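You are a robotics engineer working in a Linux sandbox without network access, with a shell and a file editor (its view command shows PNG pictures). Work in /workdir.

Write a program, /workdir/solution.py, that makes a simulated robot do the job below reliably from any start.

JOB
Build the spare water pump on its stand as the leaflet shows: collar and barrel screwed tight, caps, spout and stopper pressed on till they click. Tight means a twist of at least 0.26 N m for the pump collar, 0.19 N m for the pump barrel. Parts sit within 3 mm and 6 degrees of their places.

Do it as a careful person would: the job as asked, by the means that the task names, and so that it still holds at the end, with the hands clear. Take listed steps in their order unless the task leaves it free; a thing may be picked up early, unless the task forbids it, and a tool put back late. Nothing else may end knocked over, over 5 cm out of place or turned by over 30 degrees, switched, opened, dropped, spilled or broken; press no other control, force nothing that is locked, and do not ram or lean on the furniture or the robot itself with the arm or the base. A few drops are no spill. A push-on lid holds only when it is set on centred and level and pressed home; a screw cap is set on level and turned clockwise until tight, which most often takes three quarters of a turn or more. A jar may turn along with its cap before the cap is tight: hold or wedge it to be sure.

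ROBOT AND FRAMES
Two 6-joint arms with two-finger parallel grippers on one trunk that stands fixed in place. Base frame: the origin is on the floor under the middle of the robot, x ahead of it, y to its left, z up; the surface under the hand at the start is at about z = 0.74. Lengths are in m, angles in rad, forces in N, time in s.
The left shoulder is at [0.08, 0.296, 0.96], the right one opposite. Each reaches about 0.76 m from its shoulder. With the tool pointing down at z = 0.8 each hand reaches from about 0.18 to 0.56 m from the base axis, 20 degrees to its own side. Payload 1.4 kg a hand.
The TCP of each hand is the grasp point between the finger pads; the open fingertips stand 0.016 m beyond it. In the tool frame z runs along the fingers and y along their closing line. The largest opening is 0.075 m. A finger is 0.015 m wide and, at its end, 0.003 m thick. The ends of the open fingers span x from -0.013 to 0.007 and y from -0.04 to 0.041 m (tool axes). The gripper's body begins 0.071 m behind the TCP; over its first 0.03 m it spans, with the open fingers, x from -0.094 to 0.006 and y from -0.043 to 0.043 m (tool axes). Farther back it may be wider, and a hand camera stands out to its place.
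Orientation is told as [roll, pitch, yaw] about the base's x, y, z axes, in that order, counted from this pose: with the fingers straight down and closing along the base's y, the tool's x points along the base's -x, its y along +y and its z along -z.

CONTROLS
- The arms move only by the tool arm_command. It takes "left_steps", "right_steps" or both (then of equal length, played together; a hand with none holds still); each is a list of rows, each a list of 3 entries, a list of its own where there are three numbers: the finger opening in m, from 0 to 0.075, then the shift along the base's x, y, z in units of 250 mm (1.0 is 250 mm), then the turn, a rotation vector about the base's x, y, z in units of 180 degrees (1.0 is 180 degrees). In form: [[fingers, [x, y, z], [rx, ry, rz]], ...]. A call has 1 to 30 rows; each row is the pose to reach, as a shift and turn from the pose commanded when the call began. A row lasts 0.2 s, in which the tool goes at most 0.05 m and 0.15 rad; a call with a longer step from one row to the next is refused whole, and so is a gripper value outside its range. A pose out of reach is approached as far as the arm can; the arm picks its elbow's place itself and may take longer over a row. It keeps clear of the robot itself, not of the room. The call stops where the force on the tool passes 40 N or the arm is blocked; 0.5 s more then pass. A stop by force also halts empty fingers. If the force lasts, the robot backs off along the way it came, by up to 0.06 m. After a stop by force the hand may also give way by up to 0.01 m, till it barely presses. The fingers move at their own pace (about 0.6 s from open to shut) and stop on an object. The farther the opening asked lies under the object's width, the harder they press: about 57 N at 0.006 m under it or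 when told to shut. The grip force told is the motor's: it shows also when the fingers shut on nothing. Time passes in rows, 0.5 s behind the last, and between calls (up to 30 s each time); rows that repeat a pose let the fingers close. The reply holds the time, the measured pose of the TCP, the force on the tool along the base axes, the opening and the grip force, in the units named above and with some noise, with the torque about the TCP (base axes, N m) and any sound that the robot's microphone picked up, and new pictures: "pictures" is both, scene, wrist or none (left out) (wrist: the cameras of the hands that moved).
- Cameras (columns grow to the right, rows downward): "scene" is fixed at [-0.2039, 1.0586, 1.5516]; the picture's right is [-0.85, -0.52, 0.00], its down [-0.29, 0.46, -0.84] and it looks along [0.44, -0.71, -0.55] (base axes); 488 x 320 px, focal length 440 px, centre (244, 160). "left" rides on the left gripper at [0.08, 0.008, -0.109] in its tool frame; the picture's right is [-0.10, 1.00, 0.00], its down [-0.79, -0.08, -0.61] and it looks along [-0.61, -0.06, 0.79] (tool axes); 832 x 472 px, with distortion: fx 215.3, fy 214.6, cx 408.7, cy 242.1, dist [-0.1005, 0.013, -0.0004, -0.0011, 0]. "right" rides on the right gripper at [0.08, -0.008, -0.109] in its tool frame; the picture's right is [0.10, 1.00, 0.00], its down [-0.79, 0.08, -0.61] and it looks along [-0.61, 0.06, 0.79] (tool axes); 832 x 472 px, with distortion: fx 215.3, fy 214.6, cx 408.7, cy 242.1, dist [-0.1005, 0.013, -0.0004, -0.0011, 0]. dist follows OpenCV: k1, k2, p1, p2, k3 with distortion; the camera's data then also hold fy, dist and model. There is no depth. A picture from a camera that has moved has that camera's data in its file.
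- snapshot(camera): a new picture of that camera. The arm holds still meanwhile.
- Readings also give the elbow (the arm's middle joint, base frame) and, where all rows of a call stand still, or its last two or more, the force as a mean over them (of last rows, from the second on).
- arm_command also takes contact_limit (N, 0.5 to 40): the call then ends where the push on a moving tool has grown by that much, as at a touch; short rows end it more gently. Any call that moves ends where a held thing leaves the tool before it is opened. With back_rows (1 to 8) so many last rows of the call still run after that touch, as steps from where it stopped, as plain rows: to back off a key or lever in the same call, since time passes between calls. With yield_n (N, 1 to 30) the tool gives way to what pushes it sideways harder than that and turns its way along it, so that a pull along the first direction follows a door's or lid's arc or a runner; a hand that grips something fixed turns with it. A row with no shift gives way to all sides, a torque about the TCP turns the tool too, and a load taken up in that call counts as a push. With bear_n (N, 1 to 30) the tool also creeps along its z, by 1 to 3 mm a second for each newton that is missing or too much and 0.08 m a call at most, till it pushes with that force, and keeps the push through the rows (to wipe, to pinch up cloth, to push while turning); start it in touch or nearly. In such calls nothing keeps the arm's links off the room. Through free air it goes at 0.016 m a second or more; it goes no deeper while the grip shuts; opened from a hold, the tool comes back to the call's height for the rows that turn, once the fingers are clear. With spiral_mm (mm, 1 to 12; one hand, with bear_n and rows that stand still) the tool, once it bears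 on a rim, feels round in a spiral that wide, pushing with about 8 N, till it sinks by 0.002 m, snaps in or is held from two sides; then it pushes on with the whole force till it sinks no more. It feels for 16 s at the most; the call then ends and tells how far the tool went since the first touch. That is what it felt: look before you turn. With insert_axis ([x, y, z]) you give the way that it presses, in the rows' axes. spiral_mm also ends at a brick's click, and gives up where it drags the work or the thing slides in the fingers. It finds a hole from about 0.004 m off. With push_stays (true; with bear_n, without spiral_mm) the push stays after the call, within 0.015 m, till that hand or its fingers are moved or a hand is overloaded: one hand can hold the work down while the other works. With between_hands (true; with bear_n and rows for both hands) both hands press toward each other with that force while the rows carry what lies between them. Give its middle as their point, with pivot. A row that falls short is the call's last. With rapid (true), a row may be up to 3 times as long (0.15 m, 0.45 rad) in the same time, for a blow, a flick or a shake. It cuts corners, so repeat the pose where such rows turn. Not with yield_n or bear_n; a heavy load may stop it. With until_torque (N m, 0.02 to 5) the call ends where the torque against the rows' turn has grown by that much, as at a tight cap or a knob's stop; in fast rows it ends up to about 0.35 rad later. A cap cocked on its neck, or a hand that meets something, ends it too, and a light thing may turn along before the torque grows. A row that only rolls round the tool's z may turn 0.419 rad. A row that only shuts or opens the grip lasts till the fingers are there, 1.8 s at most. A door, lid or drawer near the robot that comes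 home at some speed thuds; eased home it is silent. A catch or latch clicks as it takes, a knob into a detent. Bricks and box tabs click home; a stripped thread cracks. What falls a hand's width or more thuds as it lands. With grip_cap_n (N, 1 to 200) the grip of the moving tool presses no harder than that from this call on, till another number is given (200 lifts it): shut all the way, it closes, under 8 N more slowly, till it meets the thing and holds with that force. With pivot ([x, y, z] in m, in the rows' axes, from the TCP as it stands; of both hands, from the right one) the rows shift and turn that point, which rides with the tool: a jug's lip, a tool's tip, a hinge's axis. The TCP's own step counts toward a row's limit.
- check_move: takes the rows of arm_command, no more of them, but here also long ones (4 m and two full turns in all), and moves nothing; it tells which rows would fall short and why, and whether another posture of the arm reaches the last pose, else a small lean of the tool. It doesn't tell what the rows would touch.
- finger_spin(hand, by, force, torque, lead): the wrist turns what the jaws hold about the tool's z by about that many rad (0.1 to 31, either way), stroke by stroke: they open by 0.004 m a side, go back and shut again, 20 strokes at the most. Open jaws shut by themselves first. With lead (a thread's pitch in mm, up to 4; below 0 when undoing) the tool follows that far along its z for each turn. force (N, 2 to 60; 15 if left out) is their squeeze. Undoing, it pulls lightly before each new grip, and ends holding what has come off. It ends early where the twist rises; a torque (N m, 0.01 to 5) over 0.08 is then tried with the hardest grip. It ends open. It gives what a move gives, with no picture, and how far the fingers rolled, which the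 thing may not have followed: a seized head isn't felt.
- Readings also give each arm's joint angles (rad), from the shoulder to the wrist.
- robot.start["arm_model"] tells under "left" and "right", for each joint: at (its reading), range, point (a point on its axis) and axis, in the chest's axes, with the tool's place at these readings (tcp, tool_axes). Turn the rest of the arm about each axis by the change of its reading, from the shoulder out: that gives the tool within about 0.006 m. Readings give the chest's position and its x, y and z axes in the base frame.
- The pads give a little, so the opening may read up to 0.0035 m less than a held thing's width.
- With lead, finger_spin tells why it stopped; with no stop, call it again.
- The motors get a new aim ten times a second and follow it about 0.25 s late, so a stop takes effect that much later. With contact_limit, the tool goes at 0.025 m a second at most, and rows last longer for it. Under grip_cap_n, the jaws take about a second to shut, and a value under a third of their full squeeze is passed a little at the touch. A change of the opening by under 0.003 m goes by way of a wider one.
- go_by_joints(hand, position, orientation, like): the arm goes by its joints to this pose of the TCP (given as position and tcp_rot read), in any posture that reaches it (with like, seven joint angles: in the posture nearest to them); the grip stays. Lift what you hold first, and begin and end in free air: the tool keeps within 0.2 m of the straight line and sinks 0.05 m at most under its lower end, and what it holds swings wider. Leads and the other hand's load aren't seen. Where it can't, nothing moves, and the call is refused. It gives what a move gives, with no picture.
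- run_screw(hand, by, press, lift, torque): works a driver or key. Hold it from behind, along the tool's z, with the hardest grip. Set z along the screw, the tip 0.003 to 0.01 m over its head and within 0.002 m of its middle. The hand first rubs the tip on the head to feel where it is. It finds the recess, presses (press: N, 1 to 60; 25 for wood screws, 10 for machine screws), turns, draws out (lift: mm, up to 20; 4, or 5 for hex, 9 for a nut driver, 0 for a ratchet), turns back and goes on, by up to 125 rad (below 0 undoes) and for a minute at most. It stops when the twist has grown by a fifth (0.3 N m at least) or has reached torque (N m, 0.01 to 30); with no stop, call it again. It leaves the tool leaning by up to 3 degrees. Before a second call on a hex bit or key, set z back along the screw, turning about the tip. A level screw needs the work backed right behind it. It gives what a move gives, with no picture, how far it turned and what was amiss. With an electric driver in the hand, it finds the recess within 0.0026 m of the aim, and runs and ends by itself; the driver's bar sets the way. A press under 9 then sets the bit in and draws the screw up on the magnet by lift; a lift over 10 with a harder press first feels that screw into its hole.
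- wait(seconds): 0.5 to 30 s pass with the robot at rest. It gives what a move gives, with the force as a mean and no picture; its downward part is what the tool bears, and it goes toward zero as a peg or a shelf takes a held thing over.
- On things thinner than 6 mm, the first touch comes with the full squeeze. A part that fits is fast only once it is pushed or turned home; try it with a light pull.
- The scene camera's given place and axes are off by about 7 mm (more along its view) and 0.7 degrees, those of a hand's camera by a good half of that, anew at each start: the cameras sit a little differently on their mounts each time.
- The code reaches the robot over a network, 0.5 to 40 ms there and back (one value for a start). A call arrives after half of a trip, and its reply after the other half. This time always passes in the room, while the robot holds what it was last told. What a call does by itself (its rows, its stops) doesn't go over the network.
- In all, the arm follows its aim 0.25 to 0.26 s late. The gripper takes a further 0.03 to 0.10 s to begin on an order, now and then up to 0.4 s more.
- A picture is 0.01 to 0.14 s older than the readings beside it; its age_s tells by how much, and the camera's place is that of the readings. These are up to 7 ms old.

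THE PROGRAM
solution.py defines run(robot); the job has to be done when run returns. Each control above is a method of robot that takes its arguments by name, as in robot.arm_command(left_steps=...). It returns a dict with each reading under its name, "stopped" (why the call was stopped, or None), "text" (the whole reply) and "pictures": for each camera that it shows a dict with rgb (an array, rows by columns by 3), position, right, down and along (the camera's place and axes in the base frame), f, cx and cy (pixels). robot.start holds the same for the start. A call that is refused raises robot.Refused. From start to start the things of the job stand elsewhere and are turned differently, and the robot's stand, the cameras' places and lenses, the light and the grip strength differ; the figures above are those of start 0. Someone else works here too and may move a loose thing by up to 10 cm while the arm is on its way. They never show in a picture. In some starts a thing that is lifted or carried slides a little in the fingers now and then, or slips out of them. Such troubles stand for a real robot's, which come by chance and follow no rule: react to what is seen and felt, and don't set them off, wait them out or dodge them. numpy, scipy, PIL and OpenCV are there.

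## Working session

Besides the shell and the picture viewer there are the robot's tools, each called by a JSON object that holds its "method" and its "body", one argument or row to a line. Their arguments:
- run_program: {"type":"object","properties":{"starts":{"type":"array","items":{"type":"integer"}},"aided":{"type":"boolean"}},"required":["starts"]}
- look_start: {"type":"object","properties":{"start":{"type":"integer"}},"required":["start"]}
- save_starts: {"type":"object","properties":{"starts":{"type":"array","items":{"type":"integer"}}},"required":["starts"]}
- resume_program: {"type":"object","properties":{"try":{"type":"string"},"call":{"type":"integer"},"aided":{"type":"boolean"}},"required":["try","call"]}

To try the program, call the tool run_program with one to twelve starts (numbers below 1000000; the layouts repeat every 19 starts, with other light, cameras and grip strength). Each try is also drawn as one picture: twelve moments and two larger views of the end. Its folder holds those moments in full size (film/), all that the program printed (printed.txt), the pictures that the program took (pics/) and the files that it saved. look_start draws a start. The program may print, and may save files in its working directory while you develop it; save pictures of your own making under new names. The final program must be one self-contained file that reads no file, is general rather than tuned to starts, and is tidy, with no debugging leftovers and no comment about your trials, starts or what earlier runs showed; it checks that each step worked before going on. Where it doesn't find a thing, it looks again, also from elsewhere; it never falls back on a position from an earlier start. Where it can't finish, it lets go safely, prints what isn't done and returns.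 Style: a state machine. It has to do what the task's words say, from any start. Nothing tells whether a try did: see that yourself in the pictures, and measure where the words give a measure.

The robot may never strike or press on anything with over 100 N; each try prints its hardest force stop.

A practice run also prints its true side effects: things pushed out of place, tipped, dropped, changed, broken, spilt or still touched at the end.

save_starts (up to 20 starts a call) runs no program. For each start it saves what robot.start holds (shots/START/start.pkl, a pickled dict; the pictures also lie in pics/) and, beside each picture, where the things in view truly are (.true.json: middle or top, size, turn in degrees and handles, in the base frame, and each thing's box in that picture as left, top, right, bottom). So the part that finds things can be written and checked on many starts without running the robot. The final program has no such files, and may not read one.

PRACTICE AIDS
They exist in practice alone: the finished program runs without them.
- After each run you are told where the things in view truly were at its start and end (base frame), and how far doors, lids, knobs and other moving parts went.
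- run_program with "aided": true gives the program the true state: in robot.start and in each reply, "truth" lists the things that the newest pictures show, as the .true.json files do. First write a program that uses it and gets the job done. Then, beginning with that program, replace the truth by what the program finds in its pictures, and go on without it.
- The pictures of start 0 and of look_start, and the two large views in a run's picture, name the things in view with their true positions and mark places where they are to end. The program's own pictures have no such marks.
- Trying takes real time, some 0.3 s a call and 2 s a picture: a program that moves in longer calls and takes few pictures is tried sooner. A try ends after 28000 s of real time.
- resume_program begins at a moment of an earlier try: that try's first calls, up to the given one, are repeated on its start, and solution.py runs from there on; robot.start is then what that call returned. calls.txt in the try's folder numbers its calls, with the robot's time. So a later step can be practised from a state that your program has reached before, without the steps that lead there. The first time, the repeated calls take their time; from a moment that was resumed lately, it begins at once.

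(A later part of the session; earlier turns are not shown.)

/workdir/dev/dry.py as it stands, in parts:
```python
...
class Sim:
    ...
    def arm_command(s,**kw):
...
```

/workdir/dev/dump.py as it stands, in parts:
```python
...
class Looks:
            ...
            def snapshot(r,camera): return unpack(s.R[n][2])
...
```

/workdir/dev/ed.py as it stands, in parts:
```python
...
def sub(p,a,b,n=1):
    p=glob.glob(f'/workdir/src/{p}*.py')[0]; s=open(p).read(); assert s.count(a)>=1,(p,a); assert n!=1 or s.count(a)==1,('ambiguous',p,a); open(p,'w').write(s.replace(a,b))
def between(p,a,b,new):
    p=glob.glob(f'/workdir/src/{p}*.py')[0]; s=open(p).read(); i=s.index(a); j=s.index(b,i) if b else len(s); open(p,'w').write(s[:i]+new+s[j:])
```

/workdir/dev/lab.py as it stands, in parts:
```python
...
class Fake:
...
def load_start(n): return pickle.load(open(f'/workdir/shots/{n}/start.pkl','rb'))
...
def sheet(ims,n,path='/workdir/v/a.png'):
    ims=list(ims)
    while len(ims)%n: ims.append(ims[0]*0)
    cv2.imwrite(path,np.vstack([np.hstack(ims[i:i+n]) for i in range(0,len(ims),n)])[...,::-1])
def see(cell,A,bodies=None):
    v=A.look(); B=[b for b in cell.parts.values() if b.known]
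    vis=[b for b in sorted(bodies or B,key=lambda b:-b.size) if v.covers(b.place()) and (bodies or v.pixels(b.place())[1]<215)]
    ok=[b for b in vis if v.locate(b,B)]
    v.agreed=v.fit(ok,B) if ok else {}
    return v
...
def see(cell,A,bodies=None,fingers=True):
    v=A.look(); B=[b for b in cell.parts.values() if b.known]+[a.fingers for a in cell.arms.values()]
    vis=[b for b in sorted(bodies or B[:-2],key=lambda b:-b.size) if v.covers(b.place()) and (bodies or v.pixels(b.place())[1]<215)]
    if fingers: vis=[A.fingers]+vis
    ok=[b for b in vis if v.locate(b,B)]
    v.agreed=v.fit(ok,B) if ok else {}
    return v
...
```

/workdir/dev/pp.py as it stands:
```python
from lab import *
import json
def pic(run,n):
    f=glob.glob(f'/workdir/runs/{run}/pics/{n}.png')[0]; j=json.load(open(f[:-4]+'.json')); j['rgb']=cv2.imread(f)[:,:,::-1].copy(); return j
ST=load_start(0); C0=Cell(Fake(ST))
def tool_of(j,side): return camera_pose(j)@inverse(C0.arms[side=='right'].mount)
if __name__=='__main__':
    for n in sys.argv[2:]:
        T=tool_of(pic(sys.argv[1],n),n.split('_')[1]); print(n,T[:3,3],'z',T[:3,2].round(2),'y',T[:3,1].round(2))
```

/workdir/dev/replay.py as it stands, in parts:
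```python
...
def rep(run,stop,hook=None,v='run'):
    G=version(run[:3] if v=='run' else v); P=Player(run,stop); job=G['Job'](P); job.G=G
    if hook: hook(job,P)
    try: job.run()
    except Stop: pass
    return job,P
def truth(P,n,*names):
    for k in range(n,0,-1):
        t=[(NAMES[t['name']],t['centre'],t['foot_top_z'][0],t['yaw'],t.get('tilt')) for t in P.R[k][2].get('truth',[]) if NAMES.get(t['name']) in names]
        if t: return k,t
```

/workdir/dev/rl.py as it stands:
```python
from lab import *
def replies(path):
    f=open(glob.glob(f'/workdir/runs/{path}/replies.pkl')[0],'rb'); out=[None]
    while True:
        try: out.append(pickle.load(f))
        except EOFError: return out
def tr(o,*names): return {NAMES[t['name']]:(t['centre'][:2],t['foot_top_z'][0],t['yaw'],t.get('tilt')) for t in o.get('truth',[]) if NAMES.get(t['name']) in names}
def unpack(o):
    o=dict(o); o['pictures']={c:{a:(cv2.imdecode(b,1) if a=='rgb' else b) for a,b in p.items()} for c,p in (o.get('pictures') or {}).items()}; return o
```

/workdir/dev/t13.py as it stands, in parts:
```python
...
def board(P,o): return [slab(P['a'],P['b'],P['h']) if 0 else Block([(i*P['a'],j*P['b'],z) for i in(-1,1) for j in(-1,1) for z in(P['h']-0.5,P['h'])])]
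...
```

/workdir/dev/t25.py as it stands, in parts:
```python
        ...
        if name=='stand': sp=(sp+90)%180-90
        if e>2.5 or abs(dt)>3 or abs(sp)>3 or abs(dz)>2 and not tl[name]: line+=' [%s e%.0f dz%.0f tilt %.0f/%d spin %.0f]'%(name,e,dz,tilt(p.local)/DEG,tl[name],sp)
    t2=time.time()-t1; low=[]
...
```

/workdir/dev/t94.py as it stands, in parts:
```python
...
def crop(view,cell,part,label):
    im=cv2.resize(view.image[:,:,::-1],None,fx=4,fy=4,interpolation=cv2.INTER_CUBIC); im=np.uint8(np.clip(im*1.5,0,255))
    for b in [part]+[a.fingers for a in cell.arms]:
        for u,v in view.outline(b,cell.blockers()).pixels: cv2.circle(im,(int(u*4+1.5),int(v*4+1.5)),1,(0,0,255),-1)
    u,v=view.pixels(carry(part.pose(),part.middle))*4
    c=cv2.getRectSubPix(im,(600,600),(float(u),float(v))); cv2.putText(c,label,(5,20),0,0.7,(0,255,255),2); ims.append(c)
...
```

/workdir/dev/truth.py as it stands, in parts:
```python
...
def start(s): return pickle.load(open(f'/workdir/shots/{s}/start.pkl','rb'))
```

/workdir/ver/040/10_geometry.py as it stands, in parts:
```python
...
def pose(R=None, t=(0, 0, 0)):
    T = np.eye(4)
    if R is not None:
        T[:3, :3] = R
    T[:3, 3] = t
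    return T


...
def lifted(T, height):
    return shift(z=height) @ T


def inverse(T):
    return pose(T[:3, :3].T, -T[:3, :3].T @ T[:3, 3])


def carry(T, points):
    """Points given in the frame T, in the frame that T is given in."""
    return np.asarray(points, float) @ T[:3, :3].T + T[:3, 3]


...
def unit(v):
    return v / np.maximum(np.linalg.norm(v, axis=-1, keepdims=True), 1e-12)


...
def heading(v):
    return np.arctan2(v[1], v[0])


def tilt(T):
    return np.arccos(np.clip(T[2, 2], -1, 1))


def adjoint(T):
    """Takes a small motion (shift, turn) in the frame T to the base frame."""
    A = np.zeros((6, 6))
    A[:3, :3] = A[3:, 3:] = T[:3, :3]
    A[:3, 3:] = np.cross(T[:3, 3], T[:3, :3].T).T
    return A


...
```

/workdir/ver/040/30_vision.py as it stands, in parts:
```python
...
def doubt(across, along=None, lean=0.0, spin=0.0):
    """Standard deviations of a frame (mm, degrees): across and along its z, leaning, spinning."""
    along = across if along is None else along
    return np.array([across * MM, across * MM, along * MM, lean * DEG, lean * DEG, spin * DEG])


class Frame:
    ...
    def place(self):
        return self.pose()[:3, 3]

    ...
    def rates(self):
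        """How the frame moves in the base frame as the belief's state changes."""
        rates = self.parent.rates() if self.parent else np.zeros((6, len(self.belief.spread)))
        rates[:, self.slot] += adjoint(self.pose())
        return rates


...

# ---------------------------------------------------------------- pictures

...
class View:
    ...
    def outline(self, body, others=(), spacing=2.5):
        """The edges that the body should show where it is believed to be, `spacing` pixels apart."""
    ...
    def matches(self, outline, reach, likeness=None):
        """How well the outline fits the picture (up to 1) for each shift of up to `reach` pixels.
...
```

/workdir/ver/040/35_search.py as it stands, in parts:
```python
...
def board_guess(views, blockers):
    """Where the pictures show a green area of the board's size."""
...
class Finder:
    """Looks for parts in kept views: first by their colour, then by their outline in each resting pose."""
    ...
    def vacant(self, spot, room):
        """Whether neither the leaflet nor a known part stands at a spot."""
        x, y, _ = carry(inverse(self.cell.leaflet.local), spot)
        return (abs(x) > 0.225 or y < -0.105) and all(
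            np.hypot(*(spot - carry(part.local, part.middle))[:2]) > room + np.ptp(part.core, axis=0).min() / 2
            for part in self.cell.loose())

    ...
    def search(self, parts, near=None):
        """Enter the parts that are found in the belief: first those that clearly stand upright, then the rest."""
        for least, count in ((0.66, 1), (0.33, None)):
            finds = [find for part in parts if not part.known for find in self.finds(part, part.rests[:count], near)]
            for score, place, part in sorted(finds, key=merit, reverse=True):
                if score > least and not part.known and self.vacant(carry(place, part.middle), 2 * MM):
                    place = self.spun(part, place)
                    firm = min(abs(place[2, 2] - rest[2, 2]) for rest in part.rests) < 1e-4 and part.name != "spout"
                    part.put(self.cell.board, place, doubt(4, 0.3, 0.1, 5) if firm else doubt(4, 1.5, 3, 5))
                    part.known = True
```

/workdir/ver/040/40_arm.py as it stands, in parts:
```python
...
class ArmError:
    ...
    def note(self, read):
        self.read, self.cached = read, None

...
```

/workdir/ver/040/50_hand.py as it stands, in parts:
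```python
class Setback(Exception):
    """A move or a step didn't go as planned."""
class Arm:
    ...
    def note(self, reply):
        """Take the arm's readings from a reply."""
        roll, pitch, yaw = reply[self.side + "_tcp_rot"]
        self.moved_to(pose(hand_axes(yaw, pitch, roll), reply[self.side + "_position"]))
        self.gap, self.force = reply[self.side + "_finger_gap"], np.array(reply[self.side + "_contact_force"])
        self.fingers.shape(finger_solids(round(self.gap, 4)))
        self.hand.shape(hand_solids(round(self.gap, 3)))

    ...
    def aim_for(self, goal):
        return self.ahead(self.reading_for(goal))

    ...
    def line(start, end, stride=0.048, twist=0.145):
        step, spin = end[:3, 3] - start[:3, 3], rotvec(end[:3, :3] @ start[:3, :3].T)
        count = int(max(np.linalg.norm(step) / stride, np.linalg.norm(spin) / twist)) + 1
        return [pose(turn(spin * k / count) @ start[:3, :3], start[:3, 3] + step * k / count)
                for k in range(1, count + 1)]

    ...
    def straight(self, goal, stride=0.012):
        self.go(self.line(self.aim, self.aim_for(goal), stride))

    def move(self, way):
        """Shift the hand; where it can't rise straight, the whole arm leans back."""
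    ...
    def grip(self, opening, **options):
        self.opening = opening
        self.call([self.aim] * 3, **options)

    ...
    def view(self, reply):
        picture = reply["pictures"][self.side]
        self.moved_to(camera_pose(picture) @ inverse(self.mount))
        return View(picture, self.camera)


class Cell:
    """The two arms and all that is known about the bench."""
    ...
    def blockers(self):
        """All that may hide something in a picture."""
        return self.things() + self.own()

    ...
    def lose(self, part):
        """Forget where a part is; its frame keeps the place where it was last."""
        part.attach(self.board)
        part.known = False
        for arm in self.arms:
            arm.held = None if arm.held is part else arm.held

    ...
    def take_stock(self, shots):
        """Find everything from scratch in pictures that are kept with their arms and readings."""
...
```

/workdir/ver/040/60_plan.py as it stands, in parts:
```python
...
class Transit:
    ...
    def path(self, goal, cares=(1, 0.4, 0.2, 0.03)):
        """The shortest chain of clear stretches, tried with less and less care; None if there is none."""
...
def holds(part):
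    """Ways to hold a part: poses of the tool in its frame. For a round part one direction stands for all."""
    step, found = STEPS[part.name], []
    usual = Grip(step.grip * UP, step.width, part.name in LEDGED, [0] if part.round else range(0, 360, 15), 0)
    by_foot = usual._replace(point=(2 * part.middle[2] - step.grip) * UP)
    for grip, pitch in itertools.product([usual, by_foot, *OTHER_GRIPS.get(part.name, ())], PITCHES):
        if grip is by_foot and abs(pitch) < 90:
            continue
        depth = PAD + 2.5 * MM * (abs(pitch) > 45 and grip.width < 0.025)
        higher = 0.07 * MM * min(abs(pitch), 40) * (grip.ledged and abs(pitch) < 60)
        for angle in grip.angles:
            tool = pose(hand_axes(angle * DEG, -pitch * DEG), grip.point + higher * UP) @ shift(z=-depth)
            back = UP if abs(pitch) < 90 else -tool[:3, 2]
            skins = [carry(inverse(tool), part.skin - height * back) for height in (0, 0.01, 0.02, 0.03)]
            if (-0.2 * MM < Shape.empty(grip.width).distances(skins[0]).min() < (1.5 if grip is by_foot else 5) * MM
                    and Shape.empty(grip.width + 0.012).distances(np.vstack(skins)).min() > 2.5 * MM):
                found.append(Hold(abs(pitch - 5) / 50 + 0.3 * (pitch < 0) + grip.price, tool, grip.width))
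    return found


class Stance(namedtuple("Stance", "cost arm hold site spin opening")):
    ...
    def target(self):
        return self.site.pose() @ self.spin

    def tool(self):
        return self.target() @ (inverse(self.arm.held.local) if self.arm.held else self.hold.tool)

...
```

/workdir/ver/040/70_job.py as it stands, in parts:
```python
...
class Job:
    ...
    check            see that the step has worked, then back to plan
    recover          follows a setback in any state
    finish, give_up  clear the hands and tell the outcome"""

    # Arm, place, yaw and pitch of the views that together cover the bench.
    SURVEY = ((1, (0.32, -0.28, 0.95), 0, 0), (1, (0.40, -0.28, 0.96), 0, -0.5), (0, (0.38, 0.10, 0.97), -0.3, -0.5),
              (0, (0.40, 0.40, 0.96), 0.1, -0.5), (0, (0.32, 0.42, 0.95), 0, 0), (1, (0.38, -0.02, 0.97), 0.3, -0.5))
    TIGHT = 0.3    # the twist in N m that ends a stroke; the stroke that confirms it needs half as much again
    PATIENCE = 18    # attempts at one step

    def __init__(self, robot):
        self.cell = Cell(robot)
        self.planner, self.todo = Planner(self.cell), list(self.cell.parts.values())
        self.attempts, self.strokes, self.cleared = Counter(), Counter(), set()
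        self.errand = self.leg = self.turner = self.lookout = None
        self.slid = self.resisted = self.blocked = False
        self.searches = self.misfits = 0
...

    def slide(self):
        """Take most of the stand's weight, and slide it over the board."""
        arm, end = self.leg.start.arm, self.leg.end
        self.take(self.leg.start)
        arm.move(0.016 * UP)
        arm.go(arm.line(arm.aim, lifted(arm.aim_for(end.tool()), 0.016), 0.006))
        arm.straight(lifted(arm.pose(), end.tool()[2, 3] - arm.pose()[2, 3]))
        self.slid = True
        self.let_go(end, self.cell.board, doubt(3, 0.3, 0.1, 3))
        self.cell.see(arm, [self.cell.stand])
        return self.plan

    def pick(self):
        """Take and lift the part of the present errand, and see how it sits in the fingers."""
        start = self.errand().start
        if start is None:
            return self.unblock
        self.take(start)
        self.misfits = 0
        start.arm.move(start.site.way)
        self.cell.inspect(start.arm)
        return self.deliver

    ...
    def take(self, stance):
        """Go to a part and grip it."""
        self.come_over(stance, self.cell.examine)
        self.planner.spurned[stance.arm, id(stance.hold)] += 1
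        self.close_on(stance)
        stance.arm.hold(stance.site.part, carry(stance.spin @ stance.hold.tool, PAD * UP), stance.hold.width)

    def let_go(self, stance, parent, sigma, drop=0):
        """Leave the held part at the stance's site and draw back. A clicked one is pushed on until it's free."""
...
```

{"method": "resume_program", "body": {
  "try": "039_start126",
  "call": 25,
  "aided": true
}}

```text
start 126: the program ran to its end; ended at 81 s after 11 calls; force stops 0; side effects: pump stand is still touched; picture: runs/043_start126/film.png
truly, at the start (base frame, m): pump stand middle [0.526, -0.077, 0.794], turned -1.0 degrees; neck seal middle [0.461, 0.302, 0.754], turned 84.0 degrees; dip tube middle [0.565, 0.399, 0.791], turned 28.0 degrees; valve pin middle [0.459, 0.388, 0.758], turned -138.0 degrees; coil spring middle [0.352, 0.221, 0.766], turned 164.0 degrees; pump bellows middle [0.358, -0.005, 0.769], turned -167.0 degrees; pump plunger middle [0.414, -0.186, 0.769], turned -81.0 degrees; pump collar middle [0.383, 0.402, 0.766], turned -103.0 degrees; valve cap middle [0.321, 0.116, 0.76], turned 93.0 degrees; pump barrel middle [0.522, -0.287, 0.774], turned -26.0 degrees; push cap middle [0.492, -0.419, 0.755], turned 147.0 degrees; pump spout middle [0.403, -0.24, 0.784], turned -90.0 degrees; vent stopper middle [0.311, -0.178, 0.761], turned -138.0 degrees; pump board middle [0.438, 0.0, 0.759], turned -90.0 degrees
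truly, at the end (base frame, m): pump stand middle [0.512, -0.085, 0.795], turned -1.0 degrees; neck seal middle [0.461, 0.302, 0.754], turned 84.0 degrees; dip tube middle [0.565, 0.399, 0.791], turned 28.0 degrees; valve pin middle [0.459, 0.388, 0.758], turned -138.0 degrees; coil spring middle [0.352, 0.221, 0.766], turned 164.0 degrees; pump bellows middle [0.341, -0.073, 0.769], turned -169.0 degrees; pump plunger middle [0.414, -0.186, 0.769], turned -81.0 degrees; pump collar middle [0.383, 0.402, 0.766], turned -103.0 degrees; valve cap middle [0.321, 0.116, 0.76], turned 93.0 degrees; pump barrel middle [0.522, -0.287, 0.774], turned -26.0 degrees; push cap middle [0.492, -0.419, 0.755], turned 147.0 degrees; pump spout middle [0.403, -0.24, 0.784], turned -90.0 degrees; vent stopper middle [0.311, -0.178, 0.761], turned -138.0 degrees; pump board middle [0.438, 0.0, 0.759], turned -90.0 degrees; pump leaflet middle [0.757, -0.016, 0.873], turned -96.0 degrees
4 [0.5221, -0.0762, 0.8411] [0.032, -0.436, 0.721] [-4.4, -1.1, -1.3] [([0.526, -0.077, 0.794], 0, [0.749, 0.839])]
8 [0.5221, -0.0762, 0.8413] [0.032, -0.436, 0.721] [-2.2, -1.9, -2.4] [([0.526, -0.077, 0.794], 0, [0.749, 0.839])]
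12 [0.5223, -0.0764, 0.8415] [0.031, -0.434, 0.721] [-3.3, -1.1, -4.7] [([0.526, -0.077, 0.794], 0, [0.749, 0.839])]
16 [0.5223, -0.0766, 0.8417] [0.031, -0.433, 0.721] [-3.3, -2.2, -6.5] [([0.526, -0.077, 0.794], 0, [0.749, 0.839])]
20 [0.5223, -0.0769, 0.8419] [0.032, -0.428, 0.723] [-3.5, -1.9, -7.6] [([0.526, -0.077, 0.794], 0, [0.749, 0.839])]
24 [0.5206, -0.0783, 0.8422] [0.032, -0.419, 0.728] [-4.5, -1.6, -8.2] [([0.524, -0.078, 0.794], 0, [0.749, 0.839])]
28 [0.5172, -0.0807, 0.8425] [0.031, -0.4, 0.737] [-6.0, -2.2, -9.8] [([0.52, -0.081, 0.794], 0, [0.749, 0.839])]
32 [0.5147, -0.0823, 0.843] [0.035, -0.382, 0.737] [-4.2, -1.7, -10.0] [([0.517, -0.083, 0.794], 0, [0.749, 0.84])]
36 [0.5132, -0.0829, 0.8433] [0.037, -0.375, 0.736] [-6.3, -2.9, -10.9] [([0.516, -0.084, 0.795], 0, [0.749, 0.84])]
40 [0.5096, -0.0842, 0.8442] [0.042, -0.358, 0.731] [-6.3, -2.7, -10.9] [([0.512, -0.085, 0.795], 1, [0.749, 0.841])]
```

View /workdir/v/a.png

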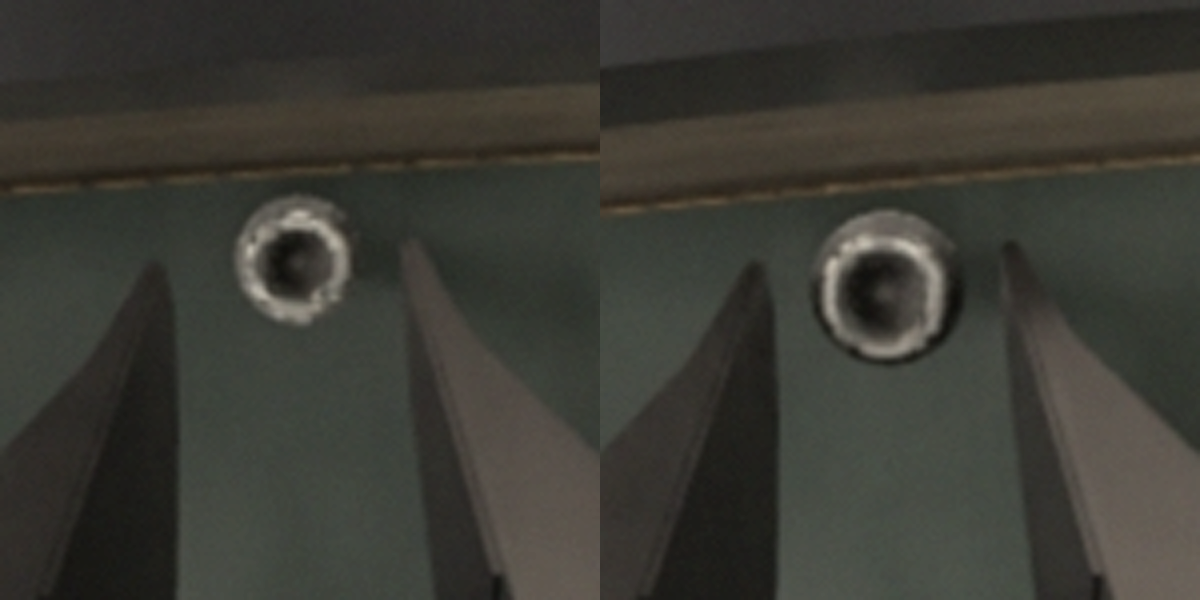

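```bash
cd /workdir/dev; cat > t95.py <<'E'
from pp import *
run=sys.argv[1]; n=int(run.split('start')[1])
st=dict(load_start(n%19)); st['pictures']={s:pic(run,'000_'+s) for s in('left','right')}
def rpy(T): Q=T[:3,:3]@np.diag([-1.,1,-1]); return [np.arctan2(Q[2,1],Q[2,2]),-np.arcsin(Q[2,0]),np.arctan2(Q[1,0],Q[0,0])]
def upd(r,side,j):
    T=tool_of(j,side); r=dict(r); r[side+'_position']=T[:3,3]; r[side+'_tcp_rot']=rpy(T); return r
for s in('left','right'): st=upd(st,s,st['pictures'][s])
cell=Cell(Fake(st))
cell.board.put(None, board_guess([arm.view(st) for arm in cell.arms], cell.own()), doubt(40, 1, 0.05, 5))
names=[os.path.basename(f)[:-4] for f in sorted(glob.glob(f'/workdir/runs/{run}/pics/*.png')) if '000_' not in f] if (os:=__import__('os')) else 0
def shots_of(names):
    out=[]
    for nm in names:
        side=nm.split('_')[1]; j=pic(run,nm); cell.note(upd(cell.readings,side,j)); out.append((cell.arms[side=='right'],cell.readings,{'pictures':{side:j}}))
    return out
first=[(arm,cell.readings,st) for arm in cell.arms]
F=Finder.search
def search(self,parts,near=None):
    finds=self.finds
    def f(part,rests,near):
        out=list(finds(part,rests,near))
        if part.name in sys.argv[2].split(','):
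            for x in sorted(out,key=merit)[::-1][:4]: print('   ',part.name,len(rests),'%.2f'%x.score,carry(cell.board.pose()@x.place,part.middle).round(3),'tilt %.0f'%(tilt(x.place)/DEG))
        return out
    self.finds=f; F(self,parts,near)
Finder.search=search
cell.take_stock(first+shots_of(names[:6]))
def show():
    for p in cell.parts.values(): print(p.name,p.known,carry(p.pose(),p.middle).round(3),'tilt %.0f yaw %.0f'%(tilt(p.pose())/DEG,heading(p.pose()[:,0])/DEG))
show(); print('leaflet',cell.leaflet.place(),'board',cell.board.place())
if len(sys.argv)>3:
    cell.lose(cell.parts['collar']); cell.take_stock(shots_of(sys.argv[3:])); show()
E
time python t95.py 039_start128 collar 101_right 103_left 105_left 107_left 109_right 113_left 115_right; cd ..; cat > solution.py <<'E'
def run(robot):
    robot.snapshot(camera="left")
    r = robot.arm_command(left_steps=[[0, [0, 0, 0], [0, 0, 0]]] * 3, grip_cap_n=30)
    print(r["left_position"], r["left_finger_gap"], [(t["centre"], t.get("tilt")) for t in r.get("truth", []) if t["name"] == "dip tube"])
    robot.snapshot(camera="left")
E
```

```text
    collar 1 0.56 [0.564 0.42  0.762] tilt 11
    collar 1 0.39 [ 0.402 -0.151  0.766] tilt 0
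    collar 1 0.26 [ 0.502 -0.414  0.766] tilt 0
    collar 1 0.22 [0.641 0.265 0.762] tilt 11
    collar 3 0.56 [0.564 0.42  0.762] tilt 11
    collar 3 0.48 [ 0.399 -0.164  0.776] tilt 117
    collar 3 0.42 [ 0.394 -0.161  0.776] tilt 117
    collar 3 0.34 [0.548 0.42  0.767] tilt 117
stand True [ 0.547 -0.015  0.794] tilt 0 yaw 14
seal True [0.345 0.088 0.755] tilt 0 yaw -89
collar True [0.563 0.423 0.762] tilt 14 yaw -129
tube True [0.428 0.404 0.791] tilt 0 yaw -89
pin True [0.541 0.145 0.758] tilt 0 yaw -89
valve cap True [0.575 0.21  0.76 ] tilt 0 yaw -89
spring True [0.557 0.41  0.766] tilt 0 yaw -89
bellows True [ 0.497 -0.407  0.769] tilt 0 yaw -89
plunger True [ 0.346 -0.278  0.769] tilt 0 yaw -89
barrel True [ 0.391 -0.161  0.774] tilt 0 yaw -89
push cap True [ 0.605 -0.166  0.757] tilt 0 yaw -89
spout True [ 0.445 -0.243  0.783] tilt 1 yaw -89
stopper True [ 0.382 -0.017  0.761] tilt 0 yaw -89
leaflet [0.7859 0.099  0.74  ] board [ 0.4747 -0.0027  0.749 ]
    collar 1 0.37 [ 0.498 -0.413  0.766] tilt 0
    collar 1 0.35 [0.438 0.071 0.766] tilt 0
    collar 1 0.21 [0.64  0.276 0.762] tilt 11
    collar 1 0.15 [ 0.476 -0.267  0.766] tilt 0
    collar 3 0.37 [ 0.504 -0.404  0.753] tilt 180
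    collar 3 0.37 [ 0.498 -0.413  0.766] tilt 0
    collar 3 0.35 [0.438 0.071 0.766] tilt 0
    collar 3 0.34 [0.438 0.072 0.776] tilt 117
stand True [ 0.548 -0.016  0.794] tilt 0 yaw 14
seal True [0.346 0.087 0.755] tilt 0 yaw -89
collar True [0.442 0.075 0.766] tilt 0 yaw 91
tube True [0.43  0.403 0.791] tilt 0 yaw -89
pin True [0.542 0.144 0.758] tilt 0 yaw -89
valve cap True [0.575 0.209 0.76 ] tilt 0 yaw -89
spring True [0.558 0.409 0.766] tilt 0 yaw -89
bellows True [ 0.496 -0.406  0.769] tilt 0 yaw -90
plunger True [ 0.346 -0.278  0.769] tilt 0 yaw -90
barrel True [ 0.392 -0.161  0.774] tilt 0 yaw -89
push cap True [ 0.605 -0.167  0.757] tilt 0 yaw -89
spout True [ 0.445 -0.244  0.783] tilt 1 yaw -89
stopper True [ 0.383 -0.018  0.761] tilt 0 yaw -89
real	0m24.142s
user	0m22.422s
sys	0m0.389s
```

{"method": "resume_program", "body": {
  "try": "039_start120",
  "call": 143,
  "aided": true
}}

```text
start 120: the program ran to its end; ended at 378 s after 3 calls; force stops 0; side effects: pump pipe is still touched; picture: runs/044_start120/film.png
truly, at the start (base frame, m): pump stand middle [0.424, 0.084, 0.794], turned -162.0 degrees; neck seal middle [0.254, 0.483, 0.754], turned -113.0 degrees; dip tube middle [0.199, 0.345, 0.791], turned 72.0 degrees; valve pin middle [0.25, 0.1, 0.758], turned 18.0 degrees; coil spring middle [0.555, 0.356, 0.757], turned 159.0 degrees; pump bellows middle [0.425, -0.081, 0.769], turned 111.0 degrees; pump plunger middle [0.245, 0.011, 0.769], turned -104.0 degrees; pump collar middle [0.414, 0.521, 0.764], turned -72.0 degrees; valve cap middle [0.391, 0.433, 0.76], turned -16.0 degrees; pump barrel middle [0.208, -0.191, 0.774], turned -24.0 degrees; push cap middle [0.266, 0.167, 0.758], turned 40.0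 degrees; pump spout middle [0.304, -0.14, 0.784], turned -90.0 degrees; vent stopper middle [0.474, -0.212, 0.761], turned -144.0 degrees; pump board middle [0.338, 0.1, 0.759], turned -90.0 degrees; pump leaflet middle [0.641, 0.083, 0.873], turned -93.0 degrees; white lead middle [0.444, -0.49, 0.743]
truly, at the end (base frame, m): pump stand middle [0.424, 0.084, 0.794], turned -162.0 degrees; dip tube middle [0.192, 0.344, 0.791], turned 61.0 degrees; valve pin middle [0.25, 0.1, 0.758], turned 18.0 degrees; coil spring middle [0.555, 0.356, 0.757], turned 159.0 degrees; pump bellows middle [0.425, -0.081, 0.769], turned 111.0 degrees; pump plunger middle [0.245, 0.011, 0.769], turned -104.0 degrees; pump collar middle [0.424, 0.085, 0.843], turned 175.0 degrees; valve cap middle [0.391, 0.433, 0.76], turned -16.0 degrees; pump barrel middle [0.208, -0.191, 0.774], turned -24.0 degrees; push cap middle [0.266, 0.167, 0.758], turned 40.0 degrees; pump spout middle [0.304, -0.14, 0.784], turned -90.0 degrees; vent stopper middle [0.474, -0.212, 0.761], turned -144.0 degrees; pump board middle [0.338, 0.1, 0.759], turned -90.0 degrees; white lead middle [0.444, -0.49, 0.743]; white plug middle [0.535, -0.454, 0.747], turned -90.0 degrees; white plug middle [0.535, -0.526, 0.747], turned -90.0 degrees
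[0.2011, 0.3475, 0.8388] 0.0173 [([0.192, 0.344, 0.791], 9)]
```

```bash
cd /workdir/dev; (python t95.py 039_start128 spring | head -9 > /tmp/o95.txt &) ; cat > t96.py <<'E'
from replay import *
import pp
job,P=rep('040_start120',144); cell=job.cell; arm=cell.arms[0]; part=cell.parts['tube']; G=job.G
def tell(l):
    pt=carry(part.pose(),0.082*UP); J=adjoint(pose(t=-pt))@(part.rates()-arm.tool.rates())
    print(l,'in tool',carry(inverse(arm.pose()),pt)*1000,'world',(pt-carry(arm.pose(),0.011*UP))*1000,'sigma',1000*np.sqrt(np.diag(J@cell.belief.spread@J.T))[:3].round(4))
tell('040 at grip')
ims=[]
for run,n in(('042_start120','177_left'),):
    v=arm.view({'pictures':{'left':pp.pic(run,n)}}); tell('moved'); ims.append(crop(v,part,[part,arm.fingers],600,half=60))
    print({b.name:round(float(x),2) for b,x in cell.see(arm,[part],v).items()}); tell('seen'); ims.append(crop(v,part,[part,arm.fingers],600,half=60))
sheet(ims,2)
E
time python t96.py; cat /tmp/o95.txt; grep -n "def finger_solids" -A22 ../src/20_parts.py
```

```text
The seal is in place.
The collar is in place.
040 at grip in tool [-1.6226  0.0198 11.8655] world [ 1.0463  0.0332 -1.512 ] sigma [0.5 0.5 0.7]
moved in tool [-0.1698 -0.1128 11.7114] world [-0.1728 -0.1158 -0.7102] sigma [0.6 0.5 0.7]
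{'fingers': 0.42, 'holders': 0.08, 'collar': 0.86, 'tube': 0.66, 'stand': 0.46, 'push cap': 0.51, 'plunger': 0.54}
seen in tool [ 0.0797  0.1057 11.644 ] world [-0.365   0.1032 -0.537 ] sigma [0.1 0.2 0.5]
    spring 1 0.34 [0.553 0.407 0.766] tilt 0
    spring 1 0.33 [ 0.501 -0.412  0.766] tilt 0
    spring 1 0.33 [0.635 0.275 0.761] tilt 19
    spring 1 0.32 [ 0.5   -0.411  0.766] tilt 0
    spring 3 0.36 [ 0.379 -0.169  0.765] tilt 90
    spring 3 0.34 [0.553 0.407 0.766] tilt 0
    spring 3 0.33 [0.635 0.275 0.761] tilt 19
    spring 3 0.32 [ 0.401 -0.167  0.766] tilt 0
stand True [ 0.547 -0.015  0.794] tilt 0 yaw 14
36:def finger_solids(gap, levels=FINGER[:3]):
37-    """Both fingers in the tool's frame."""
38-    return [Block([(x, side * (gap / 2 / MM + y), z) for z, back, inner, outer in pair
39-                   for x, y in ((6, inner), (6, outer), (back, inner), (back + 0.6 * (outer - 2.7), 0.86 * outer))],
40-                  lengthwise=True)
41-            for side in (1, -1) for pair in zip(levels, levels[1:])]
42-
43-
44-@functools.lru_cache(64)
45-def hand_solids(gap):
46-    """What lies behind the fingers: their roots, the rack, the gripper's body, the wrist and the camera."""
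47-    width = max(46, gap / 2 / MM + 26)
48-    return finger_solids(gap, FINGER[2:]) + [
49-        box((-84, 6), (-width, width), (-72, -50)), box((-94, 6), (-43, 43), (-102, -71)),
50-        box((-76, -12), (-32, 32), (-190, -102)),
51-        Block([(x, y, z) for x, z in ((99, -95), (113, -114), (80, -145), (58, -122)) for y in (-30, 30)]),
52-        box((-12, 65), (-20, 20), (-135, -100))]
53-
54-
55-@functools.lru_cache(16)
56-def hand_skin(gap):
57-    """Points all over the hand."""
58-    return np.vstack([solid.skin(12 * MM) for solid in finger_solids(gap) + hand_solids(gap)])
real	0m56.035s
user	0m53.943s
sys	0m0.216s
```

View /workdir/v/a.png

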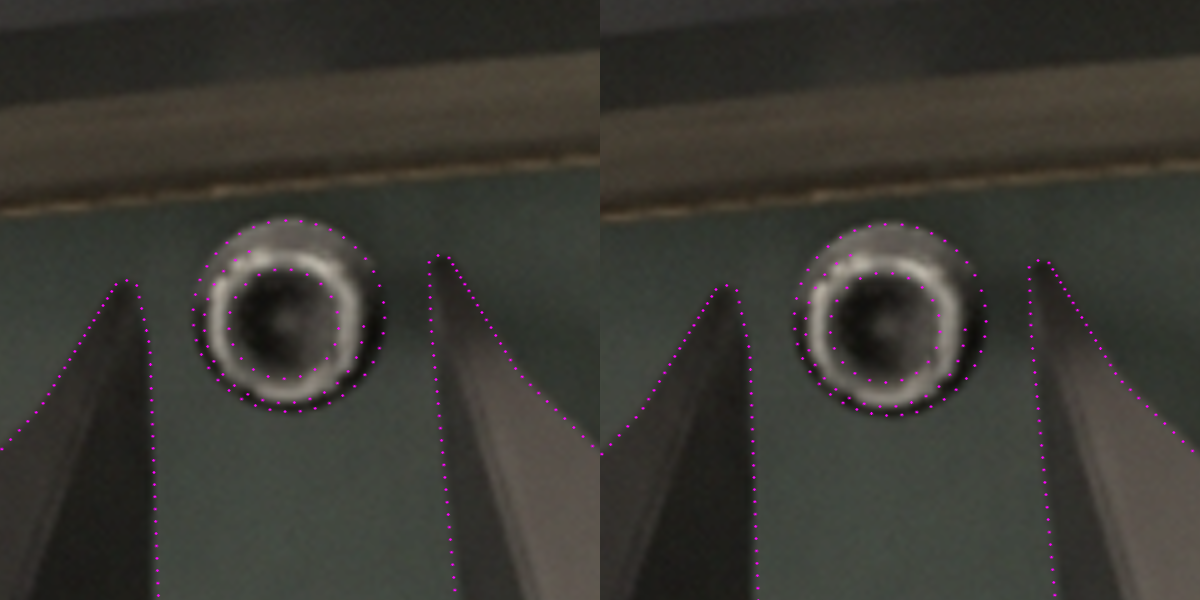

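```bash
cd /workdir; cat > solution.py <<'E'
def run(robot):
    robot.snapshot(camera="left")
    def go(dz):
        rows = [[0.039, [0, 0, (dz + s) / 250], [0, 0, 0]] for s in (3, -3, 2.5, -2.5, 2, -2, 1, -1, 0, 0)]
        return robot.arm_command(left_steps=rows)
    for dz in (-7, 1.2, 1.2, 1.2, 1.2, 1.2, 1.2):
        a = go(dz)
        r = robot.arm_command(left_steps=[[0, [0, 0, 0], [0, 0, 0]]] * 3, grip_cap_n=30)
        print(a["left_position"], r["left_position"], r["left_finger_gap"], [(t["centre"], t.get("tilt")) for t in r.get("truth", []) if t["name"] == "dip tube"])
        robot.arm_command(left_steps=[[0.039, [0, 0, 0], [0, 0, 0]]] * 3)
E
sed -n 25,36p src/20_parts.py
```

```text
    path = [(0, 0, 27)] + [(0, y - 9.7, z) for y, z in bend] + [(0, -60.6 - y, z) for y, z in bend[::-1]]
    return pipe(path + [(0, -70.3, 44)], 5.1) + [
        Lathe([(0, 0), (5, 0), (5, 13.3), (8, 13.3), (8, 27), (0, 27)]),
        Lathe([(0, 30.5), (6.5, 30.5), (6.5, 44), (0, 44)], shift(0, -70.3 * MM), tint=BLUE)]


def box(x, y, z, **options):
    return Block([(i, j, k) for i in x for j in y for k in z], **options)


@functools.lru_cache(64)
def finger_solids(gap, levels=FINGER[:3]):
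```

{"method": "resume_program", "body": {
  "try": "039_start120",
  "call": 143,
  "aided": true
}}

```text
start 120: the program ran to its end; ended at 415 s after 22 calls; force stops 0; side effects: none; picture: runs/045_start120/film.png
truly, at the start (base frame, m): pump stand middle [0.424, 0.084, 0.794], turned -162.0 degrees; neck seal middle [0.254, 0.483, 0.754], turned -113.0 degrees; dip tube middle [0.199, 0.345, 0.791], turned 72.0 degrees; valve pin middle [0.25, 0.1, 0.758], turned 18.0 degrees; coil spring middle [0.555, 0.356, 0.757], turned 159.0 degrees; pump bellows middle [0.425, -0.081, 0.769], turned 111.0 degrees; pump plunger middle [0.245, 0.011, 0.769], turned -104.0 degrees; pump collar middle [0.414, 0.521, 0.764], turned -72.0 degrees; valve cap middle [0.391, 0.433, 0.76], turned -16.0 degrees; pump barrel middle [0.208, -0.191, 0.774], turned -24.0 degrees; push cap middle [0.266, 0.167, 0.758], turned 40.0 degrees; pump spout middle [0.304, -0.14, 0.784], turned -90.0 degrees; vent stopper middle [0.474, -0.212, 0.761], turned -144.0 degrees; pump board middle [0.338, 0.1, 0.759], turned -90.0 degrees; pump leaflet middle [0.641, 0.083, 0.873], turned -93.0 degrees; white lead middle [0.444, -0.49, 0.743]
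truly, at the end (base frame, m): pump stand middle [0.424, 0.084, 0.794], turned -162.0 degrees; dip tube middle [0.192, 0.346, 0.791], turned 86.0 degrees; valve pin middle [0.25, 0.1, 0.758], turned 18.0 degrees; coil spring middle [0.555, 0.356, 0.757], turned 159.0 degrees; pump bellows middle [0.425, -0.081, 0.769], turned 111.0 degrees; pump plunger middle [0.245, 0.011, 0.769], turned -104.0 degrees; pump collar middle [0.424, 0.085, 0.843], turned 175.0 degrees; valve cap middle [0.391, 0.433, 0.76], turned -16.0 degrees; pump barrel middle [0.208, -0.191, 0.774], turned -24.0 degrees; push cap middle [0.266, 0.167, 0.758], turned 40.0 degrees; pump spout middle [0.304, -0.14, 0.784], turned -90.0 degrees; vent stopper middle [0.474, -0.212, 0.761], turned -144.0 degrees; pump board middle [0.338, 0.1, 0.759], turned -90.0 degrees; white lead middle [0.444, -0.49, 0.743]; white plug middle [0.535, -0.454, 0.747], turned -90.0 degrees; white plug middle [0.535, -0.526, 0.747], turned -90.0 degrees
[0.2033, 0.3476, 0.834] [0.2029, 0.3475, 0.8336] 0.0255 [([0.199, 0.345, 0.791], 0)]
[0.2028, 0.3472, 0.8338] [0.2028, 0.3473, 0.8337] 0.0256 [([0.199, 0.345, 0.791], 0)]
[0.2028, 0.3469, 0.8337] [0.2027, 0.3466, 0.8337] 0.0255 [([0.199, 0.345, 0.791], 0)]
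[0.2009, 0.3465, 0.8353] [0.201, 0.3464, 0.8353] 0.0257 [([0.199, 0.345, 0.791], 0)]
[0.2009, 0.347, 0.836] [0.2009, 0.3469, 0.836] 0.0257 [([0.199, 0.345, 0.791], 0)]
[0.2007, 0.3469, 0.8367] [0.2007, 0.3469, 0.8367] 0.0253 [([0.196, 0.345, 0.791], 2)]
[0.2003, 0.3466, 0.8378] [0.1989, 0.3466, 0.8387] 0.0197 [([0.192, 0.345, 0.791], 3)]
```

```bash
cd /workdir; grep -h -o "take tube:[LR]-*[0-9]* " runs/0[23]*/tap.txt | sort | uniq -c | sort -k3 | awk '{printf "%s %s; ",$3,$1}'; echo; grep -H "take tube" runs/*_start{6,25,44,63,82}/tap.txt 2>/dev/null | tail; grep -h -o "take stopp:[LR]-*[0-9]* " runs/0[23]*/tap.txt | sort | uniq -c | sort -k3 | awk '{printf "%s %s; ",$3,$1}'; echo; grep -h "didn't close" runs/03*/tap.txt runs/03[79]*/printed.txt | sort | uniq -c; sed -n 1,20p src/20_parts.py; ls ck | grep stock | tr '\n' ' '
```

```text
tube:L-15 1; tube:L-27 3; tube:L-50 1; tube:L0 3; tube:L12 39; tube:L24 8; tube:L36 7; tube:L44 4; tube:L52 3; 
runs/031_start25/tap.txt:## take tube:L0 open 8 cost 1.6
runs/034_start44/tap.txt:## take tube:L0 open 8 cost 1.9
runs/035_start63/tap.txt:## take tube:L-15 open 12 cost 1.9
runs/036_start82/tap.txt:## take tube:L0 open 8 cost 2.0
stopp:L-15 7; stopp:L0 12; stopp:L12 8; stopp:L36 3; stopp:L44 9; stopp:L52 8; stopp:R-15 3; stopp:R0 18; stopp:R12 5; stopp:R36 1; stopp:R44 2; 
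      1 ## PRINT Setback: the fingers didn't close on the collar.
      6 ## PRINT Setback: the fingers didn't close on the seal.
      2 ## PRINT Setback: the fingers didn't close on the stand.
      8 ## PRINT Setback: the fingers didn't close on the tube.
      2 Setback: the fingers didn't close on the tube.


# ---------------------------------------------------------------- the kit

TABLE, BOARD_TOP = 0.740, 0.749

# A tint holds the weights of red, green and blue under which a thing is brighter than what is around it.
LIGHT, DARK, BLUE = (0.33, 0.33, 0.33), (-0.33, -0.33, -0.33), (-0.7, 0.0, 0.8)
SPOUT_SOCKET, VENT_SOCKET = shift(0, -39.5 * MM, 13.6 * MM), shift(0, 37.8 * MM, 13.6 * MM)

# A finger's cuts across the tool's z: z, back edge, inner face, outer face.
FINGER = ((15.9, -5, 0.3, 2.7), (-12, -32.3, 0.7, 7.8), (-36, -59.2, 1.5, 17.5), (-50, -78, 1.5, 24))


def cup(radius, height, hole=0.0, floor=0.0, chamfer=1.2):
    """A round part with a chamfered top, and a hole that goes down to `floor`."""
    inside = [(hole, height), (hole, floor), (0, floor)] if hole else [(0, height)]
    outside = [(0, 0), (radius, 0), (radius, height - chamfer), (radius - chamfer, height)]
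    return [(hole, 0)] + outside[1:] + inside[:1] if hole and not floor else outside + inside

stock0.pkl stock1.pkl stock10.pkl stock11.pkl stock12.pkl stock13.pkl stock14.pkl stock15.pkl stock16.pkl stock17.pkl stock18.pkl stock2.pkl stock3.pkl stock4.pkl stock5.pkl stock6.pkl stock7.pkl stock8.pkl stock9.pkl 
```

```bash
cd /workdir/dev; grep -l "didn't close on the tube" ../runs/03*/tap.txt | tr '\n' ' '; ls -d ../runs/036* ../runs/038* | tr '\n' ' '; cat > t97.py <<'E'
from replay import *
def go(run):
    def hook(job,P):
        cell=job.cell; ex=cell.examine; G=job.G; G['print']=lambda *a:None
        last={}
        for a in cell.arms:
            def look(a=a,l=a.look): last['v']=l(); return last['v']
            a.look=look
        def examine(arm,part):
            ex(arm,part)
            if part.parent is not cell.board or not part.known: return
            view=last['v']; ray=unit(carry(part.local,part.middle)-carry(inverse(cell.board.pose()),view.camera.place())); keep=part.local; sc=[]
            for d in(-21,-14,-7,0,7,14,21):
                part.local=pose(t=d*MM*ray)@keep; o=view.outline(part,cell.blockers()); sc.append(view.matches(o,3).max() if len(o)>12 else 0)
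            part.local=keep; t=truth(P,P.n,part.name); t=t[1][0] if t else None
            print(run,P.n,part.name,np.round(sc,2),'gain %.2f'%(max(sc)-sc[3]),'z %.3f'%carry(part.pose(),part.skin)[:,2].min(),'true',t[2] if t else None,'***' if max(sc)-sc[3]>0.04 else '',flush=True)
        cell.examine=examine
    rep(run,9999,hook)
for r in sys.argv[1:]:
    try: go(r)
    except Exception as e: print(r,'ERR',repr(e))
E
export OMP_NUM_THREADS=1 OPENBLAS_NUM_THREADS=1
(python t97.py 040_start123 040_start126 036_start66 036_start80 > /tmp/o97a.txt 2>&1 &); (python t97.py 040_start128 040_start120 036_start69 036_start82 > /tmp/o97b.txt 2>&1 &); cat ed.py
```

```text
../runs/033_start28/tap.txt ../runs/033_start33/tap.txt ../runs/034_start47/tap.txt ../runs/034_start52/tap.txt ../runs/036_start56 ../runs/036_start66 ../runs/036_start67 ../runs/036_start69 ../runs/036_start70 ../runs/036_start73 ../runs/036_start74 ../runs/036_start75 ../runs/036_start76 ../runs/036_start78 ../runs/036_start80 ../runs/036_start82 ../runs/038_start114 ../runs/038_start115 ../runs/038_start117 ../runs/038_start119 import glob
def sub(p,a,b,n=1):
    p=glob.glob(f'/workdir/src/{p}*.py')[0]; s=open(p).read(); assert s.count(a)>=1,(p,a); assert n!=1 or s.count(a)==1,('ambiguous',p,a); open(p,'w').write(s.replace(a,b))
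def between(p,a,b,new):
    p=glob.glob(f'/workdir/src/{p}*.py')[0]; s=open(p).read(); i=s.index(a); j=s.index(b,i) if b else len(s); open(p,'w').write(s[:i]+new+s[j:])
```

```bash
cd /workdir/dev; cat > e43.py <<'E'
from ed import *
sub('60','''        if grip is by_foot and abs(pitch) < 90:
            continue
''','''        if grip is by_foot and abs(pitch) < 90:
            continue
        if grip.ledged and -45 < pitch < -20:    # the fingers' slanted backs would land on the ledge
            continue
''')
between('70','    def slide(self):','    def pick(self):','''    def slide(self):
        """Take most of the stand's weight, and slide it over the board. If it sticks, it is arranged anew."""
        arm, end, stand = self.leg.start.arm, self.leg.end, self.cell.stand
        self.take(self.leg.start)
        arm.move(self.HEAVE * UP)
        arm.go(arm.line(arm.aim, lifted(arm.aim_for(end.tool()), self.HEAVE), 0.006))
        arm.straight(lifted(arm.pose(), end.tool()[2, 3] - arm.pose()[2, 3]))
        self.let_go(end, self.cell.board, doubt(3, 0.3, 0.1, 3))
        self.cell.see(arm, [stand])
        if np.linalg.norm(stand.place() - end.target()[:3, 3]) > 0.022:
            raise Setback("the stand has stuck on its way")
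        self.slid = True
        return self.plan

''')
sub('70','''    PATIENCE = 18''','''    HEAVE = 0.026    # aimed this much higher, the soft arm bears most of the stand
    PATIENCE = 18''')
sub('35','''                if score > least and not part.known and self.vacant(carry(place, part.middle), 2 * MM):''',
'''                room = 0.35 * np.ptp(part.core, axis=0).min()
                if score > least and not part.known and self.vacant(carry(place, part.middle), room):''')
E
python e43.py; cat > t98.py <<'E'
import sys
sys.argv=[sys.argv[0],'039_start128','spring']
src=open('t95.py').read().split('cell.take_stock(first')[0]; exec(src)
cell.take_stock(first+shots_of(names[:6])); print('survey',cell.parts['spring'].known,cell.parts['spring'].place())
for tour in ('101_right 103_left 105_left 107_left 109_right 113_left 115_right 098_right','118_right 120_right 122_left 124_left 126_left 129_right','137_right 139_right 141_left 143_left 145_left 147_right'):
    cell.lose(cell.parts['spring']); cell.parts['barrel'].known=False
    cell.take_stock(shots_of(tour.split())); print('tour',cell.parts['spring'].known,cell.parts['spring'].place())
E
python t98.py; cat /tmp/o97?.txt
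```

```text
    spring 1 0.34 [0.553 0.407 0.766] tilt 0
    spring 1 0.33 [ 0.501 -0.412  0.766] tilt 0
    spring 1 0.33 [0.635 0.275 0.761] tilt 19
    spring 1 0.32 [ 0.5   -0.411  0.766] tilt 0
    spring 3 0.36 [ 0.379 -0.169  0.765] tilt 90
    spring 3 0.34 [0.553 0.407 0.766] tilt 0
    spring 3 0.33 [0.635 0.275 0.761] tilt 19
    spring 3 0.32 [ 0.401 -0.167  0.766] tilt 0
survey False [ 0.4748 -0.0026  0.749 ]
    spring 1 0.36 [0.626 0.274 0.766] tilt 0
    spring 1 0.30 [0.439 0.065 0.766] tilt 0
    spring 1 0.21 [ 0.511 -0.409  0.761] tilt 19
    spring 1 0.19 [ 0.476 -0.248  0.766] tilt 0
    spring 3 0.37 [ 0.511 -0.411  0.765] tilt 90
    spring 3 0.36 [0.626 0.274 0.766] tilt 0
    spring 3 0.29 [0.626 0.274 0.766] tilt 180
    spring 3 0.22 [0.631 0.28  0.756] tilt 90
tour True [0.626  0.2747 0.749 ]
    spring 1 0.42 [0.563 0.411 0.761] tilt 19
    spring 1 0.41 [0.627 0.273 0.766] tilt 0
    spring 1 0.40 [0.464 0.416 0.761] tilt 19
    spring 1 0.31 [0.44  0.056 0.766] tilt 0
    spring 3 0.42 [0.563 0.411 0.761] tilt 19
    spring 3 0.41 [0.627 0.273 0.766] tilt 0
    spring 3 0.40 [0.464 0.416 0.761] tilt 19
    spring 3 0.38 [0.561 0.406 0.756] tilt 90
tour True [0.6293 0.2715 0.749 ]
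    spring 1 0.41 [0.629 0.275 0.766] tilt 0
    spring 1 0.40 [0.566 0.413 0.761] tilt 19
    spring 1 0.38 [0.565 0.413 0.761] tilt 19
    spring 1 0.35 [ 0.51  -0.416  0.763] tilt 27
    spring 3 0.41 [0.629 0.275 0.766] tilt 0
    spring 3 0.40 [0.566 0.413 0.761] tilt 19
    spring 3 0.39 [ 0.505 -0.408  0.766] tilt 180
    spring 3 0.38 [0.565 0.413 0.761] tilt 19
tour True [0.6266 0.275  0.749 ]
040_start123 16 push cap [0.27 0.33 0.52 0.64 0.59 0.48 0.45] gain 0.00 z 0.749 true 0.749 
040_start123 33 stand [0.2  0.27 0.36 0.44 0.35 0.25 0.22] gain 0.00 z 0.749 true 0.749 
040_start123 48 seal [0.44 0.72 0.9  0.92 0.91 0.84 0.66] gain 0.00 z 0.749 true 0.749 
040_start123 79 collar [0.34 0.51 0.77 0.93 0.73 0.53 0.43] gain 0.00 z 0.749 true 0.749 
040_start128 16 barrel [0.36 0.5  0.76 0.9  0.82 0.65 0.54] gain 0.00 z 0.749 true 0.749 
040_start128 32 stand [0.15 0.22 0.33 0.49 0.37 0.24 0.2 ] gain 0.00 z 0.749 true 0.749 
040_start128 48 seal [0.5  0.82 0.91 0.92 0.91 0.86 0.72] gain 0.00 z 0.749 true 0.749 
040_start128 76 seal [0.47 0.78 0.9  0.92 0.9  0.85 0.69] gain 0.00 z 0.749 true 0.749 
040_start128 105 collar [0.25 0.4  0.63 0.81 0.66 0.46 0.38] gain 0.00 z 0.739 true 0.734 
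040_start128 107 collar [0.22 0.37 0.62 0.82 0.63 0.46 0.38] gain 0.00 z 0.739 true 0.734 
```

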